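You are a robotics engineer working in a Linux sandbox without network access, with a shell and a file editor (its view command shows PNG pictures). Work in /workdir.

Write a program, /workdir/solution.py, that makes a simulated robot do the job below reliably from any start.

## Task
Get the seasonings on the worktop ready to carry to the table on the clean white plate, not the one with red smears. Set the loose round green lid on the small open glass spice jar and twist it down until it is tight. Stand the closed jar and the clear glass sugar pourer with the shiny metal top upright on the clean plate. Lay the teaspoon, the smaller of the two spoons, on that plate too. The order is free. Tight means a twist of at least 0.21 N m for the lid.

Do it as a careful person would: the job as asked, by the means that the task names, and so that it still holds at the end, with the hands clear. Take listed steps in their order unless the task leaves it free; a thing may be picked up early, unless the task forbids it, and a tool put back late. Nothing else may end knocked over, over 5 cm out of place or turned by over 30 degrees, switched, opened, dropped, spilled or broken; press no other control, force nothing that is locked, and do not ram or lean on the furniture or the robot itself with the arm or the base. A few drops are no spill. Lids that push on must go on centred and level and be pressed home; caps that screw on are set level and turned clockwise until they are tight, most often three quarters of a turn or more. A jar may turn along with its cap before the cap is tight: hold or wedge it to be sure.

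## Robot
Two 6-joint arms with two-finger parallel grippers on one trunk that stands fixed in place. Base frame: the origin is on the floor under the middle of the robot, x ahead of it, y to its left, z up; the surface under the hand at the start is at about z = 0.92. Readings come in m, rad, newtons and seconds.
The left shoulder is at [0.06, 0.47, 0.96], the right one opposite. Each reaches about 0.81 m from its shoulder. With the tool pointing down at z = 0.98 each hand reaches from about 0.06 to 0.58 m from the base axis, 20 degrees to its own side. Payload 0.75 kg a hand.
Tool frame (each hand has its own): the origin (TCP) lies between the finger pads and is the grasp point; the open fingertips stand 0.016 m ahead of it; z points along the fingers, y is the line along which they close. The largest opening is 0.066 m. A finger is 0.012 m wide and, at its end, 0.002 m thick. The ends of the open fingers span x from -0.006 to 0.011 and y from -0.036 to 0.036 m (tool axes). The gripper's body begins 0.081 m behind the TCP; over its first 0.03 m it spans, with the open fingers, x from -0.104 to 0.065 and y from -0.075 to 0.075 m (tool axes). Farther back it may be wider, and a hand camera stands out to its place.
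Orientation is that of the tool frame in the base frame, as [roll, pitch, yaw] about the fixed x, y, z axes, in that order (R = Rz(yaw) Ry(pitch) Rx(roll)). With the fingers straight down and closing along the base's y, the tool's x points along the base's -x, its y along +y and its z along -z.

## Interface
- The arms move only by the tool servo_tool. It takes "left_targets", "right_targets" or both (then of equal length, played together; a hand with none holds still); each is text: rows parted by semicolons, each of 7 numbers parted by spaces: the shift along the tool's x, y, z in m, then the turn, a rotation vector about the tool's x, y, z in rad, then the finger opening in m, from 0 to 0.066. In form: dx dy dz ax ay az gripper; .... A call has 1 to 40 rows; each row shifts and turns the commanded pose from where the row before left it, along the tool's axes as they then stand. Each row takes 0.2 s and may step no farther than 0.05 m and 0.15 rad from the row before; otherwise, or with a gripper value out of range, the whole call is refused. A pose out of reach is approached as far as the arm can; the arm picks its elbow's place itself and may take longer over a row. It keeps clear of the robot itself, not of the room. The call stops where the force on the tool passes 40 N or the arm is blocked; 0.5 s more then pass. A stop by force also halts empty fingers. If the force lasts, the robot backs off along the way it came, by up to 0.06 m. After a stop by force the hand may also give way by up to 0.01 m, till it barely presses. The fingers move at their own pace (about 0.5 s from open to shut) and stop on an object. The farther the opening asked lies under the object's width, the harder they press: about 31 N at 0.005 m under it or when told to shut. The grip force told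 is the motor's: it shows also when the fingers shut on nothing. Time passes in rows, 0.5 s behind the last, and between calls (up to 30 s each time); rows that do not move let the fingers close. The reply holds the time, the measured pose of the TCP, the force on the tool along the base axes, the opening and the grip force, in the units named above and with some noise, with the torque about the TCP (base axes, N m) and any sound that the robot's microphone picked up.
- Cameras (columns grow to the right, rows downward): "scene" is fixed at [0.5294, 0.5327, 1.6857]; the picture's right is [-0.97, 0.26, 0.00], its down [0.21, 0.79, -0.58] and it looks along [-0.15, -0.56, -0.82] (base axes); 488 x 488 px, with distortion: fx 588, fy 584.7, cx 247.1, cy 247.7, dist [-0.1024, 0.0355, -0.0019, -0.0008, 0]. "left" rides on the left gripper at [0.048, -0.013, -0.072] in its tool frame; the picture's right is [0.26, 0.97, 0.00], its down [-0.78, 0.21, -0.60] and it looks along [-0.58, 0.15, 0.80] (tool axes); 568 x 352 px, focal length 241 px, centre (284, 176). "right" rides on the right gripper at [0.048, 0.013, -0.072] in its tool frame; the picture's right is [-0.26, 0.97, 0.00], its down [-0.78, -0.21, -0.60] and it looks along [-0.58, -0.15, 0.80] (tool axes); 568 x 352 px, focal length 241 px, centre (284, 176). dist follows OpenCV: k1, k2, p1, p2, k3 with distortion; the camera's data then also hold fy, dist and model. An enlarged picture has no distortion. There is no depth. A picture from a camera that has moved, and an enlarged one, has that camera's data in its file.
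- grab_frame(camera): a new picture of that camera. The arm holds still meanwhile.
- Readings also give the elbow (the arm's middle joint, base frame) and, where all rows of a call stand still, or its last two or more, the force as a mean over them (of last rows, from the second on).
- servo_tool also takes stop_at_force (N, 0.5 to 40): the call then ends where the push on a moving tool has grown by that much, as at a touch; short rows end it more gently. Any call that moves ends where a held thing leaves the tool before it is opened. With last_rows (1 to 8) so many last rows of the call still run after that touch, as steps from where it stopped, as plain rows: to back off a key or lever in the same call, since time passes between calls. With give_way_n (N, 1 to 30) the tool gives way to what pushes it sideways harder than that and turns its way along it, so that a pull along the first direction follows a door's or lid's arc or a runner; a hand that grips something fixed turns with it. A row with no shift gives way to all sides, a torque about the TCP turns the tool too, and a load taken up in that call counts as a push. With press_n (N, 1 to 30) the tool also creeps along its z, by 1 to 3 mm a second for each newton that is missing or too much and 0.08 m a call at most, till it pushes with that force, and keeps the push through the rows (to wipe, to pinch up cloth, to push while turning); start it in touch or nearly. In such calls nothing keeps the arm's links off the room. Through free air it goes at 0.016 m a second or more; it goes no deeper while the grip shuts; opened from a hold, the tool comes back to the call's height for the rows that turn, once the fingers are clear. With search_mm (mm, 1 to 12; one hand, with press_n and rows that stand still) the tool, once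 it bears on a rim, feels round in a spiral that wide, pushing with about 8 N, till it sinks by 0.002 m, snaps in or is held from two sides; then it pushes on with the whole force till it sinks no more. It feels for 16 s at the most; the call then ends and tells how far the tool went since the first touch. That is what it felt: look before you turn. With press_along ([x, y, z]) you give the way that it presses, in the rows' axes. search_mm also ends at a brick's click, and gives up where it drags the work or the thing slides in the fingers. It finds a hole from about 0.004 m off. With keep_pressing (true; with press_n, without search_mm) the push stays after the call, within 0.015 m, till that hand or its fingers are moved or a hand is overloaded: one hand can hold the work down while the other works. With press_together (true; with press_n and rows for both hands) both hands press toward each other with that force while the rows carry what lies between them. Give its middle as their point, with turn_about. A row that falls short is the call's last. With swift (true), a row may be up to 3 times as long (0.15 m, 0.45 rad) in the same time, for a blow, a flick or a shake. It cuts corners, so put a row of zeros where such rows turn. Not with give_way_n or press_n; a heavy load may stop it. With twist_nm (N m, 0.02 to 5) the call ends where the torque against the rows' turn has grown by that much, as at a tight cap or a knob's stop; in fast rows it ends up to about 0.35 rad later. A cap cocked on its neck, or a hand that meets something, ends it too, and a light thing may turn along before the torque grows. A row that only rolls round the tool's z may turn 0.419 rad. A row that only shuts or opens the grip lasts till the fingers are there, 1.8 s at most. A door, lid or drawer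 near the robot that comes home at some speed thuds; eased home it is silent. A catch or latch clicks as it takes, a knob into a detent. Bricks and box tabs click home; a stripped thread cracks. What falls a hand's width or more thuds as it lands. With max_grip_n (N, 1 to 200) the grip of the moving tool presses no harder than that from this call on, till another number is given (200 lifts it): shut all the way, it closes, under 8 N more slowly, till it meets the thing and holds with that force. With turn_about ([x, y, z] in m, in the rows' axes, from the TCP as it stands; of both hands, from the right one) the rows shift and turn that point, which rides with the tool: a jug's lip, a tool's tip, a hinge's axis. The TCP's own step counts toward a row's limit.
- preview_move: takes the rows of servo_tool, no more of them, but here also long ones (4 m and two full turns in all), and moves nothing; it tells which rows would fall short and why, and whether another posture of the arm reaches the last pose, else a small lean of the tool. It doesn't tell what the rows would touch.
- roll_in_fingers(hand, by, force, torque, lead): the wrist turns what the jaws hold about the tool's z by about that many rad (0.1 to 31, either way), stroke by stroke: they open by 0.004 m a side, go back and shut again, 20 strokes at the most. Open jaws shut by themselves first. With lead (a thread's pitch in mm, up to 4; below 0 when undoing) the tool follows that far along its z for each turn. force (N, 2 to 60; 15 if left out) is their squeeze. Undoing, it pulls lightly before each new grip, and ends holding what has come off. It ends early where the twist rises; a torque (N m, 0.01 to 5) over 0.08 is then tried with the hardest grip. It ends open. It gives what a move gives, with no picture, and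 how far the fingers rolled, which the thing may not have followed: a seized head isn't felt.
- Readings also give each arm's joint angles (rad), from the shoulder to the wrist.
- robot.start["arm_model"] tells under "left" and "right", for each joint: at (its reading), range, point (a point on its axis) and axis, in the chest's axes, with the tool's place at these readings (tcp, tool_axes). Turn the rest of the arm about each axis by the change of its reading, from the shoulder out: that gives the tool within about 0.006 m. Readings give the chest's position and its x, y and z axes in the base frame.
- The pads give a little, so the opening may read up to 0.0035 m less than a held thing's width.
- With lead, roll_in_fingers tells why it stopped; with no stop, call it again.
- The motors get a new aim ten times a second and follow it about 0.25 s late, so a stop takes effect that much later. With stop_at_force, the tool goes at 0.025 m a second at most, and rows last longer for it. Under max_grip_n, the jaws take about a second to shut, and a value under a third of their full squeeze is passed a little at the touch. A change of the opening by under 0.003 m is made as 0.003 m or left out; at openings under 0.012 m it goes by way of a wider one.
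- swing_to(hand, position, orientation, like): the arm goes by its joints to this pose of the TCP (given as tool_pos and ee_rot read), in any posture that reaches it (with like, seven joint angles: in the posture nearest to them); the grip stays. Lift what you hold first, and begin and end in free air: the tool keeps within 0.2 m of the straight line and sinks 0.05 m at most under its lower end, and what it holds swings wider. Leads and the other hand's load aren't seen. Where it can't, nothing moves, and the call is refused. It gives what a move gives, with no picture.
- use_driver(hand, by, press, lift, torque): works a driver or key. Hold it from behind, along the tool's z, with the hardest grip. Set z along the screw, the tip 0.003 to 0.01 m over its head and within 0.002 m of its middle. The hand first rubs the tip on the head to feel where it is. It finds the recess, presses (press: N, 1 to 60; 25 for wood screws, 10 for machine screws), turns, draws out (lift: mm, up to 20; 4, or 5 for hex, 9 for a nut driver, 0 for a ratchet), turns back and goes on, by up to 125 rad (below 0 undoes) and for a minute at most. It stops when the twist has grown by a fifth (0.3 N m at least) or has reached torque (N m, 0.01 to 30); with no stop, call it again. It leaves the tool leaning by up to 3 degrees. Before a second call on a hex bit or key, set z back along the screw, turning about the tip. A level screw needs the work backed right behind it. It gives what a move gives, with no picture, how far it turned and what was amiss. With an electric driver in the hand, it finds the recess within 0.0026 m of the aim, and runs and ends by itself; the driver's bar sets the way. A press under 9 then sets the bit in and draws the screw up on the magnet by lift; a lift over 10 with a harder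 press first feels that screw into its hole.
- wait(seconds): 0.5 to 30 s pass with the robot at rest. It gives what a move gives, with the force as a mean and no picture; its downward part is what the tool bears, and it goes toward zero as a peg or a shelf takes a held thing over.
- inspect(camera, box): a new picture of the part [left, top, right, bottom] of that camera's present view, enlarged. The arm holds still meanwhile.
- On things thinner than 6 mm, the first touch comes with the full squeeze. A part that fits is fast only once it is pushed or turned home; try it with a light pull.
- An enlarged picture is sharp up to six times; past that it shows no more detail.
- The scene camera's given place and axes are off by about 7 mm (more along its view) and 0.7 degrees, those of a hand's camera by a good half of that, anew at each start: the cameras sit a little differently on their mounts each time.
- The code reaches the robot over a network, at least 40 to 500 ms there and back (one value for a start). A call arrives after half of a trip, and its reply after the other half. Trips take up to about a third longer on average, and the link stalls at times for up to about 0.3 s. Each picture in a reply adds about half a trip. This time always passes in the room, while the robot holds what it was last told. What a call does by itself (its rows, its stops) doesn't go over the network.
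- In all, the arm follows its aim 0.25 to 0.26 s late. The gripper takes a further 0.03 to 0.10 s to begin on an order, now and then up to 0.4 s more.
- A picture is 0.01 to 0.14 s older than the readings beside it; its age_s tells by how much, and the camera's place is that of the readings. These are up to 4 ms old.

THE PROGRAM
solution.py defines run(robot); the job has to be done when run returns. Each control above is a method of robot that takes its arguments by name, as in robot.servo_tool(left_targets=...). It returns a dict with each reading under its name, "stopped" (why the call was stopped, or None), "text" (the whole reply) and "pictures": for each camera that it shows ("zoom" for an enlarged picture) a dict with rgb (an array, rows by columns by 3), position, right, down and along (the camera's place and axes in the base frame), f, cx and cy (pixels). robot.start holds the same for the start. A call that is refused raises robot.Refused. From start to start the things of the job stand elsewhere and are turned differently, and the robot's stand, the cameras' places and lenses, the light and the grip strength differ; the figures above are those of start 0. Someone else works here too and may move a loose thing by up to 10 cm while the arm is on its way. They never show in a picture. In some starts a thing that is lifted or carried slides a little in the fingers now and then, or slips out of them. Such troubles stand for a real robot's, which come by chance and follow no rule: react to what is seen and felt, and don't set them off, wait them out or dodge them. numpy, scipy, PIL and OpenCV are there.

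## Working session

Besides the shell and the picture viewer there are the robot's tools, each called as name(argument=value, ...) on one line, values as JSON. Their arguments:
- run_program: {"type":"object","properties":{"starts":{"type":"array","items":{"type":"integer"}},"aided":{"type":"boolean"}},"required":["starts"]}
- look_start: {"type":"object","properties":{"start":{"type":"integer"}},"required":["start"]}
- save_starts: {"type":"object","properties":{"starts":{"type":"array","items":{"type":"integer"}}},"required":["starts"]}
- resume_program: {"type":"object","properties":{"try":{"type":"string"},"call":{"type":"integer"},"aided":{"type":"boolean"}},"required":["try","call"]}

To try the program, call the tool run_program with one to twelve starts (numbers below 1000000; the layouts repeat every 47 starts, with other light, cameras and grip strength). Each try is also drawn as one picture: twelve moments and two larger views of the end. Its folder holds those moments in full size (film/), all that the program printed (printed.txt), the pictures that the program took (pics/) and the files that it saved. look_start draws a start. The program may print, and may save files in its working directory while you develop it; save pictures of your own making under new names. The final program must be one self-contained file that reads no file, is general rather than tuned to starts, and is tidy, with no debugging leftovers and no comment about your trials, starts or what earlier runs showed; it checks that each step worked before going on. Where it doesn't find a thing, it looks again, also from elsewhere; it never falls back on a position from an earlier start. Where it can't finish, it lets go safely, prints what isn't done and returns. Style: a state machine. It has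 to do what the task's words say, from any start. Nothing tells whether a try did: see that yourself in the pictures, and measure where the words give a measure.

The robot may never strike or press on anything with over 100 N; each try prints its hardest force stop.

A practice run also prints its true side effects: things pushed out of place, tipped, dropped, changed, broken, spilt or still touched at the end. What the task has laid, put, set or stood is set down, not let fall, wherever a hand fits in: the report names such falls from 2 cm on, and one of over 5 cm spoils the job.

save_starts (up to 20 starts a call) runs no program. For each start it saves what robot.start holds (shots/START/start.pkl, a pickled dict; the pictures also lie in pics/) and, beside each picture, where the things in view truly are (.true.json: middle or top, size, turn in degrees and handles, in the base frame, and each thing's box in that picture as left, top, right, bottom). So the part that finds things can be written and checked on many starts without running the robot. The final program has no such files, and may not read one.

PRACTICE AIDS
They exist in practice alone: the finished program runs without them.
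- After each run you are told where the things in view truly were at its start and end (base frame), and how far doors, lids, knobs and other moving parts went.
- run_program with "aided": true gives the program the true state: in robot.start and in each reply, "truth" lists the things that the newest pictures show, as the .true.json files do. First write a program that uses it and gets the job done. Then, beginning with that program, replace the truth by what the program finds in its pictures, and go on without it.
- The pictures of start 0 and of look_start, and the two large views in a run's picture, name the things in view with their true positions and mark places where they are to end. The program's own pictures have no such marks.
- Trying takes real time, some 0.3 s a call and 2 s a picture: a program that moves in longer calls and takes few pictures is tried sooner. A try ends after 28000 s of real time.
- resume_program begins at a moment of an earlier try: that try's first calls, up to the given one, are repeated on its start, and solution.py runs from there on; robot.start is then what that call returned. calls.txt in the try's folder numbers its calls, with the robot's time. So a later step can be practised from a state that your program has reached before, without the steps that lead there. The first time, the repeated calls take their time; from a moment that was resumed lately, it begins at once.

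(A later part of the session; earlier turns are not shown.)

```bash
cd /workdir && wc -l src/* && cat src/f_job.py
```

```text
  106 src/a_kin.py
  208 src/b_arm.py
  271 src/c_cal.py
  116 src/d_find.py
  371 src/e_plan.py
  463 src/f_job.py
 1535 total
# ---------------------------------------------------------------- seeing and handling

# Poses of the hands for looking: azimuth toward the middle, reach, height, pitch, roll.
SURVEY = [(0.45, 0.32, 1.19, 0.0, -0.6), (0.57, 0.45, 1.13, 0.0, -1.6), (0.9, 0.43, 1.19, 0.15, -0.6),
          (1.05, 0.5, 1.13, 0.17, 0.0), (0.85, 0.52, 1.19, 0.5, 0.4), (0.75, 0.58, 1.13, 0.5, -0.2),
          (0.75, 0.46, 1.12, 0.0, 0.6), (0.5, 0.42, 1.19, 0.15, 1.2), (0.7, 0.36, 1.12, 0.6, 0.0)]
PARKED = (0.9, 0.19, 1.27, 0.45, 0.25)
THINGS = ("plate", "jar", "pourer", "lid", "spoon")
WEIGHTS = {"spoon": 0.02, "lid": 0.01, "jar": 0.1, "pourer": 0.25}
WIDTHS = {"spoon": (0.001, 0.012), "lid": (0.031, 0.043), "jar": (0.036, 0.047), "pourer": (0.015, 0.036)}


class Trouble(Exception):
    """A step didn't work out as planned."""


def station(arm, azimuth, reach, height, pitch, roll):
    side = 1 if arm.side == "left" else -1
    position = SHOULDER[arm.side] * [1, 1, 0] + reach * heading(-side * azimuth) + height * UP
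    return pose(position, tool_axes(-side * azimuth, pitch, side * roll))


class Worker:
    """The two arms and the cameras, with what they know of the scene: finds things and moves them."""

    def __init__(self, robot):
        self.robot = robot
        self.arms = self.left, self.right = Arm(robot, "left"), Arm(robot, "right")
        self.camera, self.scene = SceneCamera(), Scene()
        self.held = None
        self.doubts = {}
        self.false_alarms = collections.Counter()

    def trace(self, *a, **k):
        pass

    def look(self, owner, around=None, radius=0.0, arms=None):
        """A view without what the arms cover; enlarged to a radius round a place, if one is given."""
        if around is None:
            picture = self.robot.grab_frame(camera=owner.side)["pictures"][owner.side]
        else:
            ring = [[*around[:2], TABLE] + radius * heading(a) + rise * UP for a in range(7) for rise in (0, 0.1)]
            picture = self.robot.inspect(camera=owner.side, box=owner.plain_view.box_round(ring))["pictures"]["zoom"]
        hulls = [hull for arm in arms or self.arms
                 for hull in arm.finger_hulls() + ([] if arm is owner else arm.body_hulls())]
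        view = View(owner, picture, hulls, around is not None)
        if around is None:
            owner.plain_view = view
        return view

    def watch(self, place, radius):
        """Enlarged views of a place from the scene camera and from the parked hands."""
        return [self.look(owner, place, radius) for owner in (self.camera, *filter(self.is_parked, self.arms))]

    def look_round(self):
        """Views of the worktop from all the hands' stations and from the scene camera."""
        views = []
        for arm in self.arms:
            for spot in SURVEY:
                self.travel(arm, station(arm, *spot))
                views.append(self.look(arm))
            self.park(arm)
        self.look(self.camera)
        return views + self.watch([0.45, 0.0], 0.3)

    def unblocked(self, views, name, place):
        """The views without the parts where other things stand in front of this one."""
        middle = np.array([place[0], place[1], TABLE])
        frames = {other: self.scene.frame(other) for other in ("jar", "pourer") if other in self.scene.places}
        if self.held:
            frames[self.held.name] = self.held.arm.tool @ np.linalg.inv(self.held.grasp)
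        frames.pop(name, None)
        return [view.without([skin(other, frame) for other, frame in frames.items() if name == "plate"
                              or np.linalg.norm(frame[:3, 3] - view.eye) < np.linalg.norm(middle - view.eye)])
                for view in views]

    def search(self, name, views, near, within):
        """The score and the place of the best match for a thing, on the worktop or on the plate."""
        scene, kind, best = self.scene, self.scene.looks(name), (0.0, near)
        floors = [0.0]
        if name != "plate" and "plate" in scene.places and scene.off_plate_centre(near) < within + 0.08:
            floors.append(PLATE_PROFILE[1][0] + 0.002)
        for floor in floors:
            for _, place in find(kind, views, near, within, floor):
                clear = self.unblocked(views, name, place)
                place = refine(kind, place, clear, scene.floor(name, place))
                score = match(kind, place[None], clear, 0.004, scene.floor(name, place))[0][0]
                best = max(best, (score, place), key=lambda fit: fit[0])
        return best

    def review(self, arm, focus):
        """Checks the things on the worktop against new pictures; tells whether all are where they were."""
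        scene, views, same = self.scene, self.watch(focus, 0.17) + [self.look(arm)], True
        for name, old in list(scene.places.items()):
            kind, floor = scene.looks(name), scene.floor(name, old)
            clear = self.unblocked(views, name, old)
            (score,), (seen,) = match(kind, old[None], clear, 0.004, floor)
            self.trace("review", thing=name, seen=seen, score=score, place=old)
            if floor > 0 or seen < 0.5:
                continue
            margin = 0.15 * (1 + self.false_alarms[name])
            better, new = self.search(name, clear, old, 0.13)
            if better > max(SURE[name], score + margin) and np.linalg.norm((new - old)[:2]) > 0.007:
                self.trace("moved", thing=name, score=score, new=better, shift=(new - old) * 1000)
                scene.shift(name, new)
            elif score > 0.25 - margin:
                continue
            self.doubts[name], same = old, False
        return same

    def go(self, arm, targets, pace):
        if not arm.glide(targets, pace):
            raise Trouble(f"the {arm.side} arm was stopped: {arm.reply['stopped']}")

    def travel(self, arm, target):
        """Goes up and then over the things to a pose."""
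        high = above(arm, arm.tool)
        if high is not None and high[2, 3] > arm.tool[2, 3] + 0.01:
            self.go(arm, [high], 0.025)
        arm.grip = OPEN
        if arm.adrift:
            arm.anchor()
        if not arm.swing(target):
            raise Trouble(f"the {arm.side} arm was stopped: {arm.reply['stopped']}")

    def is_parked(self, arm):
        return np.linalg.norm(difference(station(arm, *PARKED), arm.tool)[:3]) < 0.04

    def park(self, *arms):
        for arm in arms:
            if not self.is_parked(arm):
                self.travel(arm, station(arm, *PARKED))

    def approach(self, arm, tool):
        """Brings a hand to its stand-off before a grasp; tells whether all is still as it was planned for."""
        near = stand_off(tool)
        self.travel(arm, above(arm, near))
        if not self.review(arm, tool[:3, 3]):
            return False
        self.go(arm, [near], 0.02)
        return self.review(arm, tool[:3, 3])

    def take(self, name, arm, grasp, place):
        """Closes a hand on a thing from its stand-off."""
        tool = self.scene.frame(name, place) @ grasp
        arm.grip = OPENINGS[name]
        self.go(arm, [tool @ pose([0, 0, -0.02]), tool], 0.008)
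        miss = arm.settle(tool)
        self.trace("at grasp", thing=name, miss=difference(arm.tool, tool), place=place)
        if miss > 0.005:
            raise Trouble(f"the hand didn't get to the {name}")
        arm.set_grip(0)
        self.trace("shut", thing=name, width=arm.width, miss=difference(arm.tool, tool))
        self.check_hold(name, arm)

    def pick_up(self, move):
        self.take(move.name, move.arm, move.grasp, move.start)
        self.held, move.arm.load = move, WEIGHTS[move.name]
        del self.scene.places[move.name]

    @staticmethod
    def holds(name, arm):
        return WIDTHS[name][0] < arm.width < WIDTHS[name][1]

    def check_hold(self, name, arm):
        if not self.holds(name, arm):
            raise Trouble(f"the {name} isn't in the fingers as it should be")

    def release(self, arm, opening):
        arm.load = 0.0
        arm.set_grip(opening)
        self.go(arm, [arm.tool @ pose([0, 0, -0.02]), stand_off(arm.tool)], 0.01)

    def carry_to(self, goals):
        """Carries the held thing along its way, and on to another goal if the things there have moved."""
        move = leg = self.held
        for _ in range(3):
            self.go(move.arm, leg.way, 0.012)
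            self.trace("carried", thing=move.name, width=move.arm.width, miss=difference(move.arm.tool, leg.way[-1]))
            self.check_hold(move.name, move.arm)
            if self.review(move.arm, leg.goal):
                return leg.goal
            planner = Planner(self.scene, move.name)
            leg = planner.deliver(move.arm, leg.goal, move.grasp, planner.best_reaches(move.arm, goals(), move.grasp, 3))
            if leg.arm is None:
                break
            move.way = move.way + leg.way
        raise Trouble(f"there is no way to set the {move.name} down")

    def set_down(self, place):
        name, arm = self.held.name, self.held.arm
        tool = self.scene.frame(name, place) @ self.held.grasp
        self.go(arm, [shifted(tool, 0.008 * UP)], 0.006)
        arm.settle(shifted(tool, 0.008 * UP), 0.002)
        arm.glide([shifted(tool, -0.003 * UP)], 0.003)
        self.trace("down", thing=name, width=arm.width, miss=difference(arm.tool, tool))
        self.scene.places[name], self.doubts[name], self.held = place, place, None
        self.release(arm, OPENINGS[name])
        self.trace("placed", thing=name, goal=place)

    def put_back(self):
        """Takes the held thing back the way it came."""
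        move = self.held
        here = np.argmin([np.linalg.norm(tool[:3, 3] - move.arm.tool[:3, 3]) for tool in move.way])
        self.go(move.arm, move.way[here::-1], 0.012)
        self.set_down(move.start)

    def transfer(self, name, goals, arms, bound=TOO_COSTLY):
        """Carries a thing to one of the goals; tells whether there was a way to try it."""
        move = Planner(self.scene, name).move(arms, goals(), bound)
        self.trace("plan", thing=name, cost=move.cost, arm=move.arm and move.arm.side, goal=move.goal, grasp=move.grasp)
        if move.arm is None:
            return False
        self.park(self.right if move.arm is self.left else self.left)
        if self.approach(move.arm, self.scene.frame(name, move.start) @ move.grasp):
            self.pick_up(move)
            self.set_down(self.carry_to(goals))
        return True

    def bring(self, name, goals):
        """One move toward a thing's goals: straight there, over to the left hand, or a neighbour out of the way."""
        scene = self.scene
        for bound in (5.0, TOO_COSTLY):
            if self.transfer(name, goals, self.arms, bound):
                return
            if name in RELAY_REACH and self.left.reach(scene.places[name]) > RELAY_REACH[name] + 0.02:
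                if self.transfer(name, lambda: relay_spots(scene, self.left, name), [self.right], bound):
                    return
        near = [(np.linalg.norm((place - scene.places[name])[:2]), other) for other, place in scene.places.items()
                if other not in (name, "plate") and not scene.on_plate(other)]
        for distance, other in sorted(near):
            if distance < 0.2 and self.transfer(other, lambda: spots_apart(scene, other, name), self.arms):
                return
        raise Trouble(f"there is no free way for the {name}")


# ---------------------------------------------------------------- the job

# The wrist's angles between which the right hand turns the lid, its fingers clear of the left hand.
STROKE = (0.85, 2.65)
# Torques (N m) beyond that of the free thread: the lid begins to bind, is tight, and is well past that.
BINDING, TIGHT, VERY_TIGHT = 0.11, 0.23, 0.36
# How often a state may be entered.
PATIENCE = collections.defaultdict(lambda: 8, survey=3, choose=80, look_again=40, ready_jar=16, twist_lid=14)


class Job(Worker):
    """The state machine: each state is a method that does one step and returns the next state."""

    def __init__(self, robot):
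        super().__init__(robot)
        self.visits = collections.Counter()
        self.torques, self.tight = [0.08] * 3, False

    def cap_pose(self, place, floor, roll=STROKE[0]):
        return pose([place[0], place[1], TABLE + floor], rot_z(self.right.azimuth(place) - roll)) @ CAP_HOLD

    def see_lid(self, place, floors):
        """Finds the lid over the jar with both hands' cameras: its score, place and height."""
        self.left.note(self.right.reply)
        fit = fit_lid(place, [self.look(self.left), self.look(self.right, arms=[self.right])], floors)
        self.trace("lid", thing="lid", score=fit[0], shift=(fit[1] - place) * 1000, floor=fit[2], place=fit[1])
        return fit

    def work_spots(self):
        return [(place, cost + work_cost(self.scene, self.left, self.right, place))
                for place, cost in free_spots(self.scene, "jar")]

    def undone(self):
        """The parts of the job that are still to do, in their order, by the state that does each."""
        parts = {"lay_spoon": ("the teaspoon on the plate", self.scene.on_plate("spoon")),
                 "ready_jar": ("the lid tight on the jar", self.scene.capped and self.tight),
                 "stand_jar": ("the jar on the plate", self.scene.on_plate("jar")),
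                 "stand_pourer": ("the sugar pourer on the plate", self.scene.on_plate("pourer"))}
        return {state: words for state, (words, done) in parts.items() if not done}

    def survey(self):
        """Calibrates arms and cameras, finds the things and charts the clutter."""
        self.park(*self.arms)
        views = self.look_round()
        share = calibrate(views, self.arms)
        self.scene.places = {}
        for name in THINGS:
            score, place = self.search(name, views, np.array([0.45, 0, 0]), 1.0)
            self.trace("found", thing=name, score=score, place=place)
            if score > SURE[name]:
                self.scene.places[name] = place
        self.scene.chart(views)
        self.trace("surveyed", share=share)
        return "choose" if share and len(self.scene.places) == len(THINGS) else "survey"

    def choose(self):
        if self.doubts:
            return "look_again"
        return next(iter(self.undone()), "check")

    def look_again(self):
        """Finds the things whose places are in doubt, from the parked hands or else from all stations."""
        scene, all_round = self.scene, None
        self.park(*self.arms)
        for name in [name for name in THINGS if name in self.doubts]:
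            old, hint = self.doubts.pop(name), scene.places.pop(name)
            views = self.watch(hint, 0.15)
            score, place = self.search(name, views, hint, 0.13)
            self.trace("again", thing=name, score=score, shift=(place - hint) * 1000, place=place)
            if scene.floor(name, hint) > 0:
                place = hint
            elif score < SURE[name]:
                all_round = all_round or self.look_round()
                score, place = self.search(name, all_round + views, hint, 1.0)
                if score < SURE[name]:
                    print(f"The {name} can't be found.")
                    return "finish"
            scene.places[name] = place
            if old is not hint:
                self.false_alarms[name] += np.linalg.norm((place - old)[:2]) < 0.005
        return "choose"

    def lay_spoon(self):
        self.bring("spoon", lambda: plate_goals(self.scene, "spoon"))
        return "choose"

    def ready_jar(self):
        """Brings jar and lid to places where both hands can work on them."""
        scene = self.scene
        here = work_cost(scene, self.left, self.right, scene.places["jar"])
        if here > min([cost for _, cost in self.work_spots()], default=0) + (3.0 if scene.capped else 1.0):
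            self.bring("jar", self.work_spots)
        elif not scene.capped and (here > 6 or not Planner(scene, "lid").picks([self.right], [(CAP_HOLD, TOO_COSTLY - 6)])):
            self.bring("lid", lambda: lid_spots(scene, self.right))
        else:
            return "steady_jar"
        return "choose"

    def steady_jar(self):
        """The left hand takes hold of the jar where it stands."""
        self.park(self.right)
        place = self.scene.places["jar"]
        if not self.approach(self.left, steady_cost(self.scene, self.left, place)[1]):
            return "choose"
        self.take("jar", self.left, STEADY_HOLD, np.r_[place[:2], self.left.azimuth(place)])
        self.scene.places["jar"] = place = (self.left.tool @ np.linalg.inv(STEADY_HOLD))[:3, 3] * [1, 1, 0]
        if not self.scene.capped:
            return "take_lid"
        self.travel(self.right, self.cap_pose(place, 0.15))
        self.right.grip = OPENINGS["lid"]
        self.go(self.right, [self.cap_pose(place, 0.115)], 0.008)
        return "twist_lid"

    def take_lid(self):
        planner, arm, jar = Planner(self.scene, "lid"), self.right, self.scene.places["jar"]
        planner.others = np.r_[planner.others, np.insert(apply(self.left.tool, HAND_POINTS), 2, 0.005, 1)]
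        picks = planner.picks([arm], [(CAP_HOLD, 0.0)])
        if not picks or work_cost(self.scene, self.left, arm, jar) > TOO_COSTLY:
            raise Trouble("the lid can't be taken where it lies now")
        tool = self.scene.frame("lid", picks[0][3]) @ CAP_HOLD
        if not self.approach(arm, tool):
            self.scene.places["jar"] = jar
            return "take_lid"
        over = self.cap_pose(jar, 0.118)
        high = shifted(tool, (over[2, 3] - tool[2, 3]) * UP)
        while arm.solve(high, 0.04) is None and arm.reach(high[:3, 3]) > 0.4:
            high = shifted(high, -0.01 * heading(arm.azimuth(high[:3, 3])))
        self.pick_up(Move(0.0, "lid", arm, CAP_HOLD, picks[0][3], jar, [shifted(tool, LIFT * UP), high, over]))
        self.doubts.pop("lid", None)
        self.go(arm, self.held.way, 0.014)
        return "seat_lid"

    def seat_lid(self):
        """Centres the lid over the jar and presses it down round the neck."""
        arm, jar = self.right, self.scene.places["jar"]
        self.go(arm, [self.cap_pose(jar, 0.11)], 0.006)
        self.check_hold("lid", arm)
        lid = arm.tool @ np.linalg.inv(CAP_HOLD)
        score, place, floor = self.see_lid(lid[:3, 3] * [1, 1, 0], lid[2, 3] - TABLE + np.arange(-0.006, 0.004, 0.001))
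        aim = shifted(arm.tool, np.r_[(jar - place)[:2], 0.104 - floor])
        self.go(arm, [aim], 0.004)
        arm.settle(aim, 0.0009)
        self.trace("over", thing="lid", miss=difference(arm.tool, aim))
        sank = arm.seek()
        self.trace("sought", thing="lid", miss=difference(arm.tool, aim), sank=sank)
        self.check_hold("lid", arm)
        score, place, floor = self.see_lid(jar, np.arange(0.086, 0.105, 0.001))
        if sank < 0.007 and aim[2, 3] - arm.tool[2, 3] < 0.011:
            self.go(arm, [shifted(arm.tool, 0.02 * UP)], 0.006)
            arm.anchor()
            return "seat_lid"
        arm.load, self.held, self.scene.capped = 0.0, None, True
        arm.set_grip(OPENINGS["lid"])
        self.go(arm, [shifted(arm.tool, 0.012 * UP)], 0.006)
        arm.anchor()
        return "twist_lid"

    def twist_lid(self):
        """One stroke of the wrist, clockwise, that ends early when the lid is tight."""
        arm = self.right
        self.go(arm, [self.cap_pose(self.scene.places["jar"], LID_SEAT + 0.001)], 0.006)
        score, place, floor = self.see_lid(self.scene.places["jar"], np.arange(0.085, 0.104, 0.001))
        arm.settle(self.cap_pose(place, LID_SEAT), 0.001)
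        arm.set_grip(0)
        self.check_hold("lid", arm)
        arm.glide([shifted(arm.tool, -0.003 * UP)], 0.003)
        twists = []
        while not self.tight and arm.aim[5] < STROKE[1]:
            binding = self.torques[-1] - np.median(self.torques) > BINDING
            self.torques.append(arm.roll(0.05 if binding or not twists else 0.2))
            twists.append(self.torques[-1] - np.median(self.torques))
            self.tight = min(twists[-2:]) > VERY_TIGHT or (len(twists) > 9 and np.median(twists[-9:]) > TIGHT)
        self.trace("stroke", thing="lid", torques=[int(100 * t) for t in self.torques[-len(twists):]])
        arm.set_grip(OPENINGS["lid"])
        if not self.tight:
            arm.roll(STROKE[0] - arm.aim[5])
            return "twist_lid"
        self.go(arm, [shifted(arm.tool, 0.025 * UP)], 0.01)
        self.park(arm)
        self.release(self.left, OPEN)
        self.doubts["jar"] = self.scene.places["jar"]
        return "choose"

    def stand_jar(self):
        self.bring("jar", lambda: plate_goals(self.scene, "jar"))
        return "choose"

    def stand_pourer(self):
        self.bring("pourer", lambda: plate_goals(self.scene, "pourer"))
        return "choose"

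    def recover(self):
        """Puts down what is held, takes the hands away and doubts every place."""
        move = self.held
        if move and self.holds(move.name, move.arm):
            self.put_back()
        elif move:
            self.scene.places[move.name], self.held = move.arm.tool[:3, 3] * [1, 1, 0], None
        for arm in (self.right, self.left):
            if arm.tool[2, 3] < TABLE + 0.17:
                self.release(arm, max(arm.grip, min(arm.width + 0.02, OPEN)))
            self.park(arm)
        self.doubts = dict(self.scene.places)
        return "choose"

    def check(self):
        self.park(*self.arms)
        self.watch(self.scene.places["plate"], 0.15)
        return "finish"

    def work(self, state="survey"):
        while state != "finish":
            self.trace("state", state=state)
            self.visits[state] += 1
            if self.visits[state] > PATIENCE[state]:
                break
            try:
                state = getattr(self, state)()
            except Trouble as trouble:
                print(f"In {state}: {trouble}.")
                state = "recover"
        for words in self.undone().values():
            print(f"Not done: {words}.")


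def run(robot):
    Job(robot).work()
```

```bash
cd /workdir && cat src/a_kin.py src/b_arm.py
```

```text
"""Puts the teaspoon, the sugar pourer and the closed spice jar on the clean plate.

The arms calibrate themselves on the grain of the worktop, find the things by their shapes
and colours in the hand cameras, and work through the job as a state machine (class Job).
Lengths are in m, angles in rad; poses are 4 x 4 matrices in the base frame.
"""
import collections
import contextlib
import copy
import itertools

import cv2
import numpy as np
from scipy import ndimage
from scipy.spatial.transform import Rotation

TABLE = 0.92
OPEN = 0.066
SHOULDER = {"left": np.array([0.06, 0.47, 0.96]), "right": np.array([0.06, -0.47, 0.96])}
UPPER_ARM, FOREARM, HAND, ELBOW_SET = 0.30594, 0.3, 0.1997, 0.1974
JOINT_LOW = np.array([-2.5, -1.7, 0.33, -2.0, -1.7, -2.93])
JOINT_HIGH = np.array([2.5, 1.25, 2.9, 2.0, 2.12, 2.93])
UP = np.array([0.0, 0.0, 1.0])


# ---------------------------------------------------------------- geometry

def rot_y(a):
    c, s = np.cos(a), np.sin(a)
    return np.array([[c, 0, s], [0, 1, 0], [-s, 0, c]])


def rot_z(a):
    c, s = np.cos(a), np.sin(a)
    return np.array([[c, -s, 0], [s, c, 0], [0, 0, 1]])


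def rot(vector):
    return cv2.Rodrigues(np.asarray(vector, float))[0]


def rotvec(matrix):
    return Rotation.from_matrix(matrix).as_rotvec()


def pose(position=(0, 0, 0), axes=np.eye(3)):
    out = np.eye(4)
    out[:3, :3], out[:3, 3] = axes, position
    return out


def apply(frame, points):
    return np.asarray(points) @ frame[:3, :3].T + frame[:3, 3]


def shifted(frame, shift):
    return pose(frame[:3, 3] + shift, frame[:3, :3])


def difference(a, b):
    """Shift and turn that lead from pose b to pose a, in base axes."""
    return np.r_[a[:3, 3] - b[:3, 3], rotvec(a[:3, :3] @ b[:3, :3].T)]


def wrap(angle):
    return (angle + np.pi) % (2 * np.pi) - np.pi


def heading(angle):
    return np.array([np.cos(angle), np.sin(angle), 0.0])


def tool_axes(azimuth, pitch, roll=0.0):
    """Fingers straight down at pitch 0, level toward the azimuth at pitch pi / 2."""
    return rot_z(azimuth) @ rot_y(np.pi - pitch) @ rot_z(roll)


def forward(side, q):
    waist = rot_z(q[0])
    fore = waist @ rot_y(q[1] + q[2])
    axes = fore @ rot_z(q[3]) @ rot_y(q[4]) @ rot_z(q[5])
    upper = waist @ rot_y(q[1] + ELBOW_SET)
    return pose(SHOULDER[side] + UPPER_ARM * upper[:, 2] + FOREARM * fore[:, 2] + HAND * axes[:, 2], axes)


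def inverse(side, frame):
    """Joint angles for a tool pose, with the forearm rolled least; None if it is too far."""
    wrist = frame[:3, 3] - HAND * frame[:3, 2] - SHOULDER[side]
    cosine = (wrist @ wrist - UPPER_ARM ** 2 - FOREARM ** 2) / (2 * UPPER_ARM * FOREARM)
    if abs(cosine) > 1:
        return None
    bend = np.arccos(cosine)
    waist = np.arctan2(wrist[1], wrist[0])
    upper = (np.arctan2(np.hypot(*wrist[:2]), wrist[2])
             - np.arctan2(FOREARM * np.sin(bend), UPPER_ARM + FOREARM * cosine))
    m = (rot_z(waist) @ rot_y(upper + bend)).T @ frame[:3, :3]
    s = 1 if m[0, 2] >= 0 else -1
    return np.array([waist, upper - ELBOW_SET, bend + ELBOW_SET, np.arctan2(s * m[1, 2], s * m[0, 2]),
                     s * np.arccos(np.clip(m[2, 2], -1, 1)), np.arctan2(s * m[2, 1], -s * m[2, 0])])


def jacobian(function, x):
    base = function(x)
    return np.array([difference(function(x + 1e-5 * e), base) / 1e-5 for e in np.eye(len(x))]).T


# ---------------------------------------------------------------- arms

# What calibration finds for an arm: joint offsets, shift and turn of the camera on its mount,
# shift of the fingers on the wrist, shift and tilt of the arm's foot.
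ERROR_SPREAD = np.array([0.012] * 3 + [0.045] * 3 + [0.004] * 3 + [0.005] * 3 + [0.001] * 3
                        + [0.004, 0.004, 0.002, 0.003, 0.003])
# How far a joint's command runs ahead of it when it turns forward and backward: a part from
# friction alone (rad) and a part that grows with the weight it bears (rad per N m).
LAG_FORWARD = np.array([[0.002, 0.006, 0.006, 0, 0.001, 0], [0, -0.0019, -0.0008, 0, -0.007, 0]])
LAG_BACKWARD = np.array([[-0.002, -0.016, 0.0, 0, -0.007, 0], [0, -0.0042, -0.0022, 0, -0.009, 0]])
LEAST_TURN = np.array([0.001, 0.004, 0.001, 0, 0.001, 0])
# The hand behind its fingers as boxes in tool axes: finger rail, camera, housing, wrist.
HAND_BOXES = [((-0.03, 0.03), (-0.075, 0.075), (-0.111, -0.07)), ((0.02, 0.066), (-0.035, 0.035), (-0.1, -0.058)),
              ((-0.104, -0.03), (-0.03, 0.03), (-0.135, -0.085)), ((-0.035, 0.035), (-0.04, 0.04), (-0.24, -0.111))]
HAND_CORNERS = np.array([(0, 0.033, 0.016), (0, -0.033, 0.016)] + [c for b in HAND_BOXES for c in itertools.product(*b)])
FINGER_HULL = np.array([[0.01, 0, 0.016], [-0.001, 0, 0.016], [0.01, 0.002, 0.016], [0.029, 0, -0.042],
                        [0.029, 0.015, -0.042], [0.024, 0.035, -0.046], [-0.016, 0, -0.065], [-0.012, 0.06, -0.055]])


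class SceneCamera:
    """The fixed camera, treated like one on a hand that never moves."""

    side, joints, width = "scene", None, 0.0
    spread = np.array([1e-6] * 6 + [0.008] * 3 + [0.012] * 3 + [1e-6] * 8)

    def __init__(self):
        self.errors = np.zeros(len(self.spread))
        self.wood, self.plain_view = [0.44, -0.04, 5.0], None

    @staticmethod
    def tool_at(joints, errors=None):
        return np.eye(4)


class Arm:
    """One arm, steered in true poses: it allows for its own errors and for the friction in its joints."""

    spread = ERROR_SPREAD

    def __init__(self, robot, side):
        self.robot, self.side = robot, side
        self.errors = np.zeros(len(ERROR_SPREAD))
        self.grip, self.load = OPEN, 0.0
        self.wood, self.plain_view = [0.44, -0.04, 5.0], None
        self.note(robot.start)
        self.aim, self.adrift = self.joints, True

    def note(self, reply):
        self.reply = reply
        self.width = reply[self.side + "_gripper_width"]
        q = np.delete(reply[self.side + "_joint angles"], 2) * ([-1, 1, 1, -1, 1, -1] if self.side == "left" else 1)
        slopes = jacobian(lambda x: forward(self.side, x), q)[:3]
        self.joints = q + np.linalg.pinv(slopes) @ (reply[self.side + "_tool_pos"] - forward(self.side, q)[:3, 3])

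    def foot(self, errors):
        tilt = rot([errors[18], errors[19], 0])
        return pose(errors[15:18] + SHOULDER[self.side] - tilt @ SHOULDER[self.side], tilt)

    def tool_at(self, joints, errors=None):
        errors = self.errors if errors is None else errors
        return self.foot(errors) @ forward(self.side, joints + errors[:6]) @ pose(errors[12:15])

    @property
    def tool(self):
        return self.tool_at(self.joints)

    def finger_hulls(self):
        return [apply(self.tool, (FINGER_HULL + [0, self.width / 2, 0]) * [1, side, 1]) for side in (-1, 1)]

    def body_hulls(self):
        """Corners of the hand's parts, the forearm and the upper arm."""
        cube = 0.04 * np.array(list(itertools.product((-1, 1), repeat=3)))
        wrist, elbow = apply(self.tool, [0, 0, -HAND]), np.array(self.reply[self.side + "_elbow"])
        return ([apply(self.tool, list(itertools.product(*box))) for box in HAND_BOXES]
                + [np.r_[wrist + cube, elbow + 1.5 * cube], np.r_[elbow + 1.5 * cube, SHOULDER[self.side] + 2 * cube]])

    def azimuth(self, point):
        return np.arctan2(*(point[:2] - SHOULDER[self.side][:2])[::-1])

    def reach(self, point):
        return np.linalg.norm(point[:2] - SHOULDER[self.side][:2])

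    def solve(self, target, margin=0.0):
        """The joint readings at which the tool truly has this pose, or None if it is out of reach."""
        frame = np.linalg.inv(self.foot(self.errors)) @ target @ pose(-self.errors[12:15])
        q = inverse(self.side, frame)
        if q is not None and abs(q[4]) < 0.35:
            # The wrist is nearly straight: keep the hand in the arm's plane, or the forearm would flip.
            turn = wrap(self.azimuth(frame[:3, 3]) - np.arctan2(frame[1, 2], frame[0, 2]))
            q = inverse(self.side, pose(frame[:3, 3], rot_z(turn) @ frame[:3, :3])) if abs(turn) < 0.06 else None
        if q is None:
            return None
        q = q - self.errors[:6]
        return q if np.all(q > JOINT_LOW + margin) and np.all(q < JOINT_HIGH - margin) else None

    def lag(self, q, ways):
        """How far the commands must run ahead before the joints follow, each going its way."""
        arms = np.sin([q[1] + ELBOW_SET, q[1] + q[2], q[1] + q[2] + q[4]])
        shares = arms * (np.array([6.4, 3.8, 0.7]) + 9.8 * self.load * np.array([UPPER_ARM, FOREARM, HAND]))
        torque = np.array([0, shares.sum(), shares[1:].sum(), 0, shares[2], 0])
        return np.where(ways > 0, LAG_FORWARD[0] + LAG_FORWARD[1] * torque, LAG_BACKWARD[0] + LAG_BACKWARD[1] * torque)

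    def send(self, aims, **options):
        """Plays joint commands as rows of servo_tool; tells whether all of them ran."""
        rows, frame = [], forward(self.side, self.aim)
        for a, b in zip([self.aim] + aims, aims):
            step = difference(forward(self.side, b), forward(self.side, a))
            parts = int(max(np.linalg.norm(step[:3]) / 0.046, np.linalg.norm(step[3:]) / 0.142)) + 1
            for k in range(1, parts + 1):
                target = forward(self.side, a + (b - a) * k / parts)
                row = np.linalg.inv(frame) @ target
                rows.append(" ".join(f"{v:.6f}" for v in (*row[:3, 3], *rotvec(row[:3, :3]), self.grip)))
                frame = target
        self.aim = aims[-1]
        for k in range(0, len(rows), 40):
            self.note(self.robot.servo_tool(**{self.side + "_targets": "; ".join(rows[k:k + 40])}, **options))
            if self.reply["stopped"] or "out of reach" in self.reply["text"]:
                self.aim, self.adrift = self.joints, True
                return False
        return True

    def follow(self, path, **options):
        """Leads the joints along a path of readings, each commanded ahead by its lag."""
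        lead, turned, aims = self.aim - self.joints, self.joints, []
        for q in path:
            moving = abs(q - turned) >= LEAST_TURN
            ways = np.sign(q - turned)
            lead = np.where(moving, self.lag(q, ways), lead)
            turned = np.where(moving, q, turned)
            aims.append(turned + lead)
        return self.send(aims, **options)

    def swing(self, target):
        """Goes to a pose joint by joint, for long ways high over the things."""
        start, end = self.joints, self.solve(target)
        step = difference(target, self.tool)
        count = max(np.linalg.norm(step[:3]) / 0.028, np.linalg.norm(step[3:]) / 0.1, abs(end - start).max() / 0.1)
        for rise in np.arange(0, 0.4, 0.04):
            path = [start + s * (end - start) - [0, rise * np.sin(np.pi * s), 0, 0, 0, 0] for s in ease(count)]
            heights = [apply(self.tool_at(q), HAND_CORNERS)[:, 2].min() for q in path]
            if min(heights) > min(heights[0], heights[-1]) - 0.008:
                break
        return self.follow(path)

    def glide(self, targets, pace=0.012, **options):
        """Goes through poses in straight lines, by `pace` a row."""
        corners = [self.tool] + list(targets)
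        steps = [difference(b, a) for a, b in zip(corners, corners[1:])]
        marks = np.cumsum([0] + [max(np.linalg.norm(s[:3]), 0.15 * np.linalg.norm(s[3:]), 1e-6) for s in steps])
        path = []
        for s in ease(marks[-1] / pace):
            k = min(np.searchsorted(marks, s * marks[-1]), len(steps)) - 1
            part = steps[k] * (s * marks[-1] - marks[k]) / (marks[k + 1] - marks[k])
            path.append(self.solve(pose(corners[k][:3, 3] + part[:3], rot(part[3:]) @ corners[k][:3, :3]), -0.05))
        return self.follow([q for q in path if q is not None] or [self.joints], **options)

    def settle(self, target, within=0.0013, tries=5):
        """Corrects what friction has left over; the sticky shoulder is moved only if it must be."""
        weights = np.array([1 / 0.0003] * 3 + [1 / 0.005] * 3)
        for _ in range(tries):
            miss = difference(target, self.tool)
            if np.linalg.norm(miss[:3]) < within and np.linalg.norm(miss[3:]) < 12 * within:
                break
            slopes = jacobian(self.tool_at, self.joints) * weights[:, None]
            for shoulder in (1 / 0.01, 1e5):
                damping = np.diag([10, shoulder, 10, 50, 10, 10]) ** 2
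                change = np.linalg.solve(slopes.T @ slopes + damping, slopes.T @ (miss * weights))
                if abs(change[1]) > 0.004:
                    break
            ways = np.sign(change)
            slack = np.maximum(ways * (self.joints + self.lag(self.joints, ways) - self.aim) - LEAST_TURN / 2, 0)
            aim = self.aim + np.where(abs(change) >= LEAST_TURN, change + ways * slack * (LEAST_TURN > 0), 0)
            if not self.send([aim, aim]):
                break
        return np.linalg.norm(difference(target, self.tool)[:3])

    def anchor(self):
        """Ties the command to the arm's present place, after calls that leave it unknown."""
        here = forward(self.side, self.joints)
        with contextlib.suppress(self.robot.Refused):
            self.note(self.robot.swing_to(hand=self.side, position=here[:3, 3].tolist(),
                                          orientation=Rotation.from_matrix(here[:3, :3]).as_euler("xyz").tolist(),
                                          like=list(self.reply[self.side + "_joint angles"])))
            self.aim, self.adrift = self.joints if inverse(self.side, here) is None else inverse(self.side, here), False

    def roll(self, angle):
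        """Turns the wrist alone; gives the torque that it then meets."""
        self.send([self.aim + [0, 0, 0, 0, 0, angle]])
        return -self.tool[:3, 2] @ self.reply[self.side + "_torque"]

    def seek(self):
        """Presses what the hand holds down on a rim and feels round till it sinks; gives how far it sank."""
        rows = "; ".join([f"0 0 0 0 0 0 {self.grip}"] * 5)
        self.note(self.robot.servo_tool(**{self.side + "_targets": rows}, press_n=8, search_mm=5))
        self.aim, self.adrift = self.joints, True
        return -self.reply.get(f"the {self.side} tool went since the first touch", [0, 0, 0])[2]

    def set_grip(self, opening, **options):
        self.grip = float(np.clip(opening, 0, OPEN))
        self.send([self.aim] * 2, **options)


def ease(count):
    """Shares of a way that start and end gently, about `count` steps' worth."""
    t = np.linspace(0, 1, int(1.3 * count) + 3)[1:]
    return t - 0.8 * np.sin(2 * np.pi * t) / (2 * np.pi)
```

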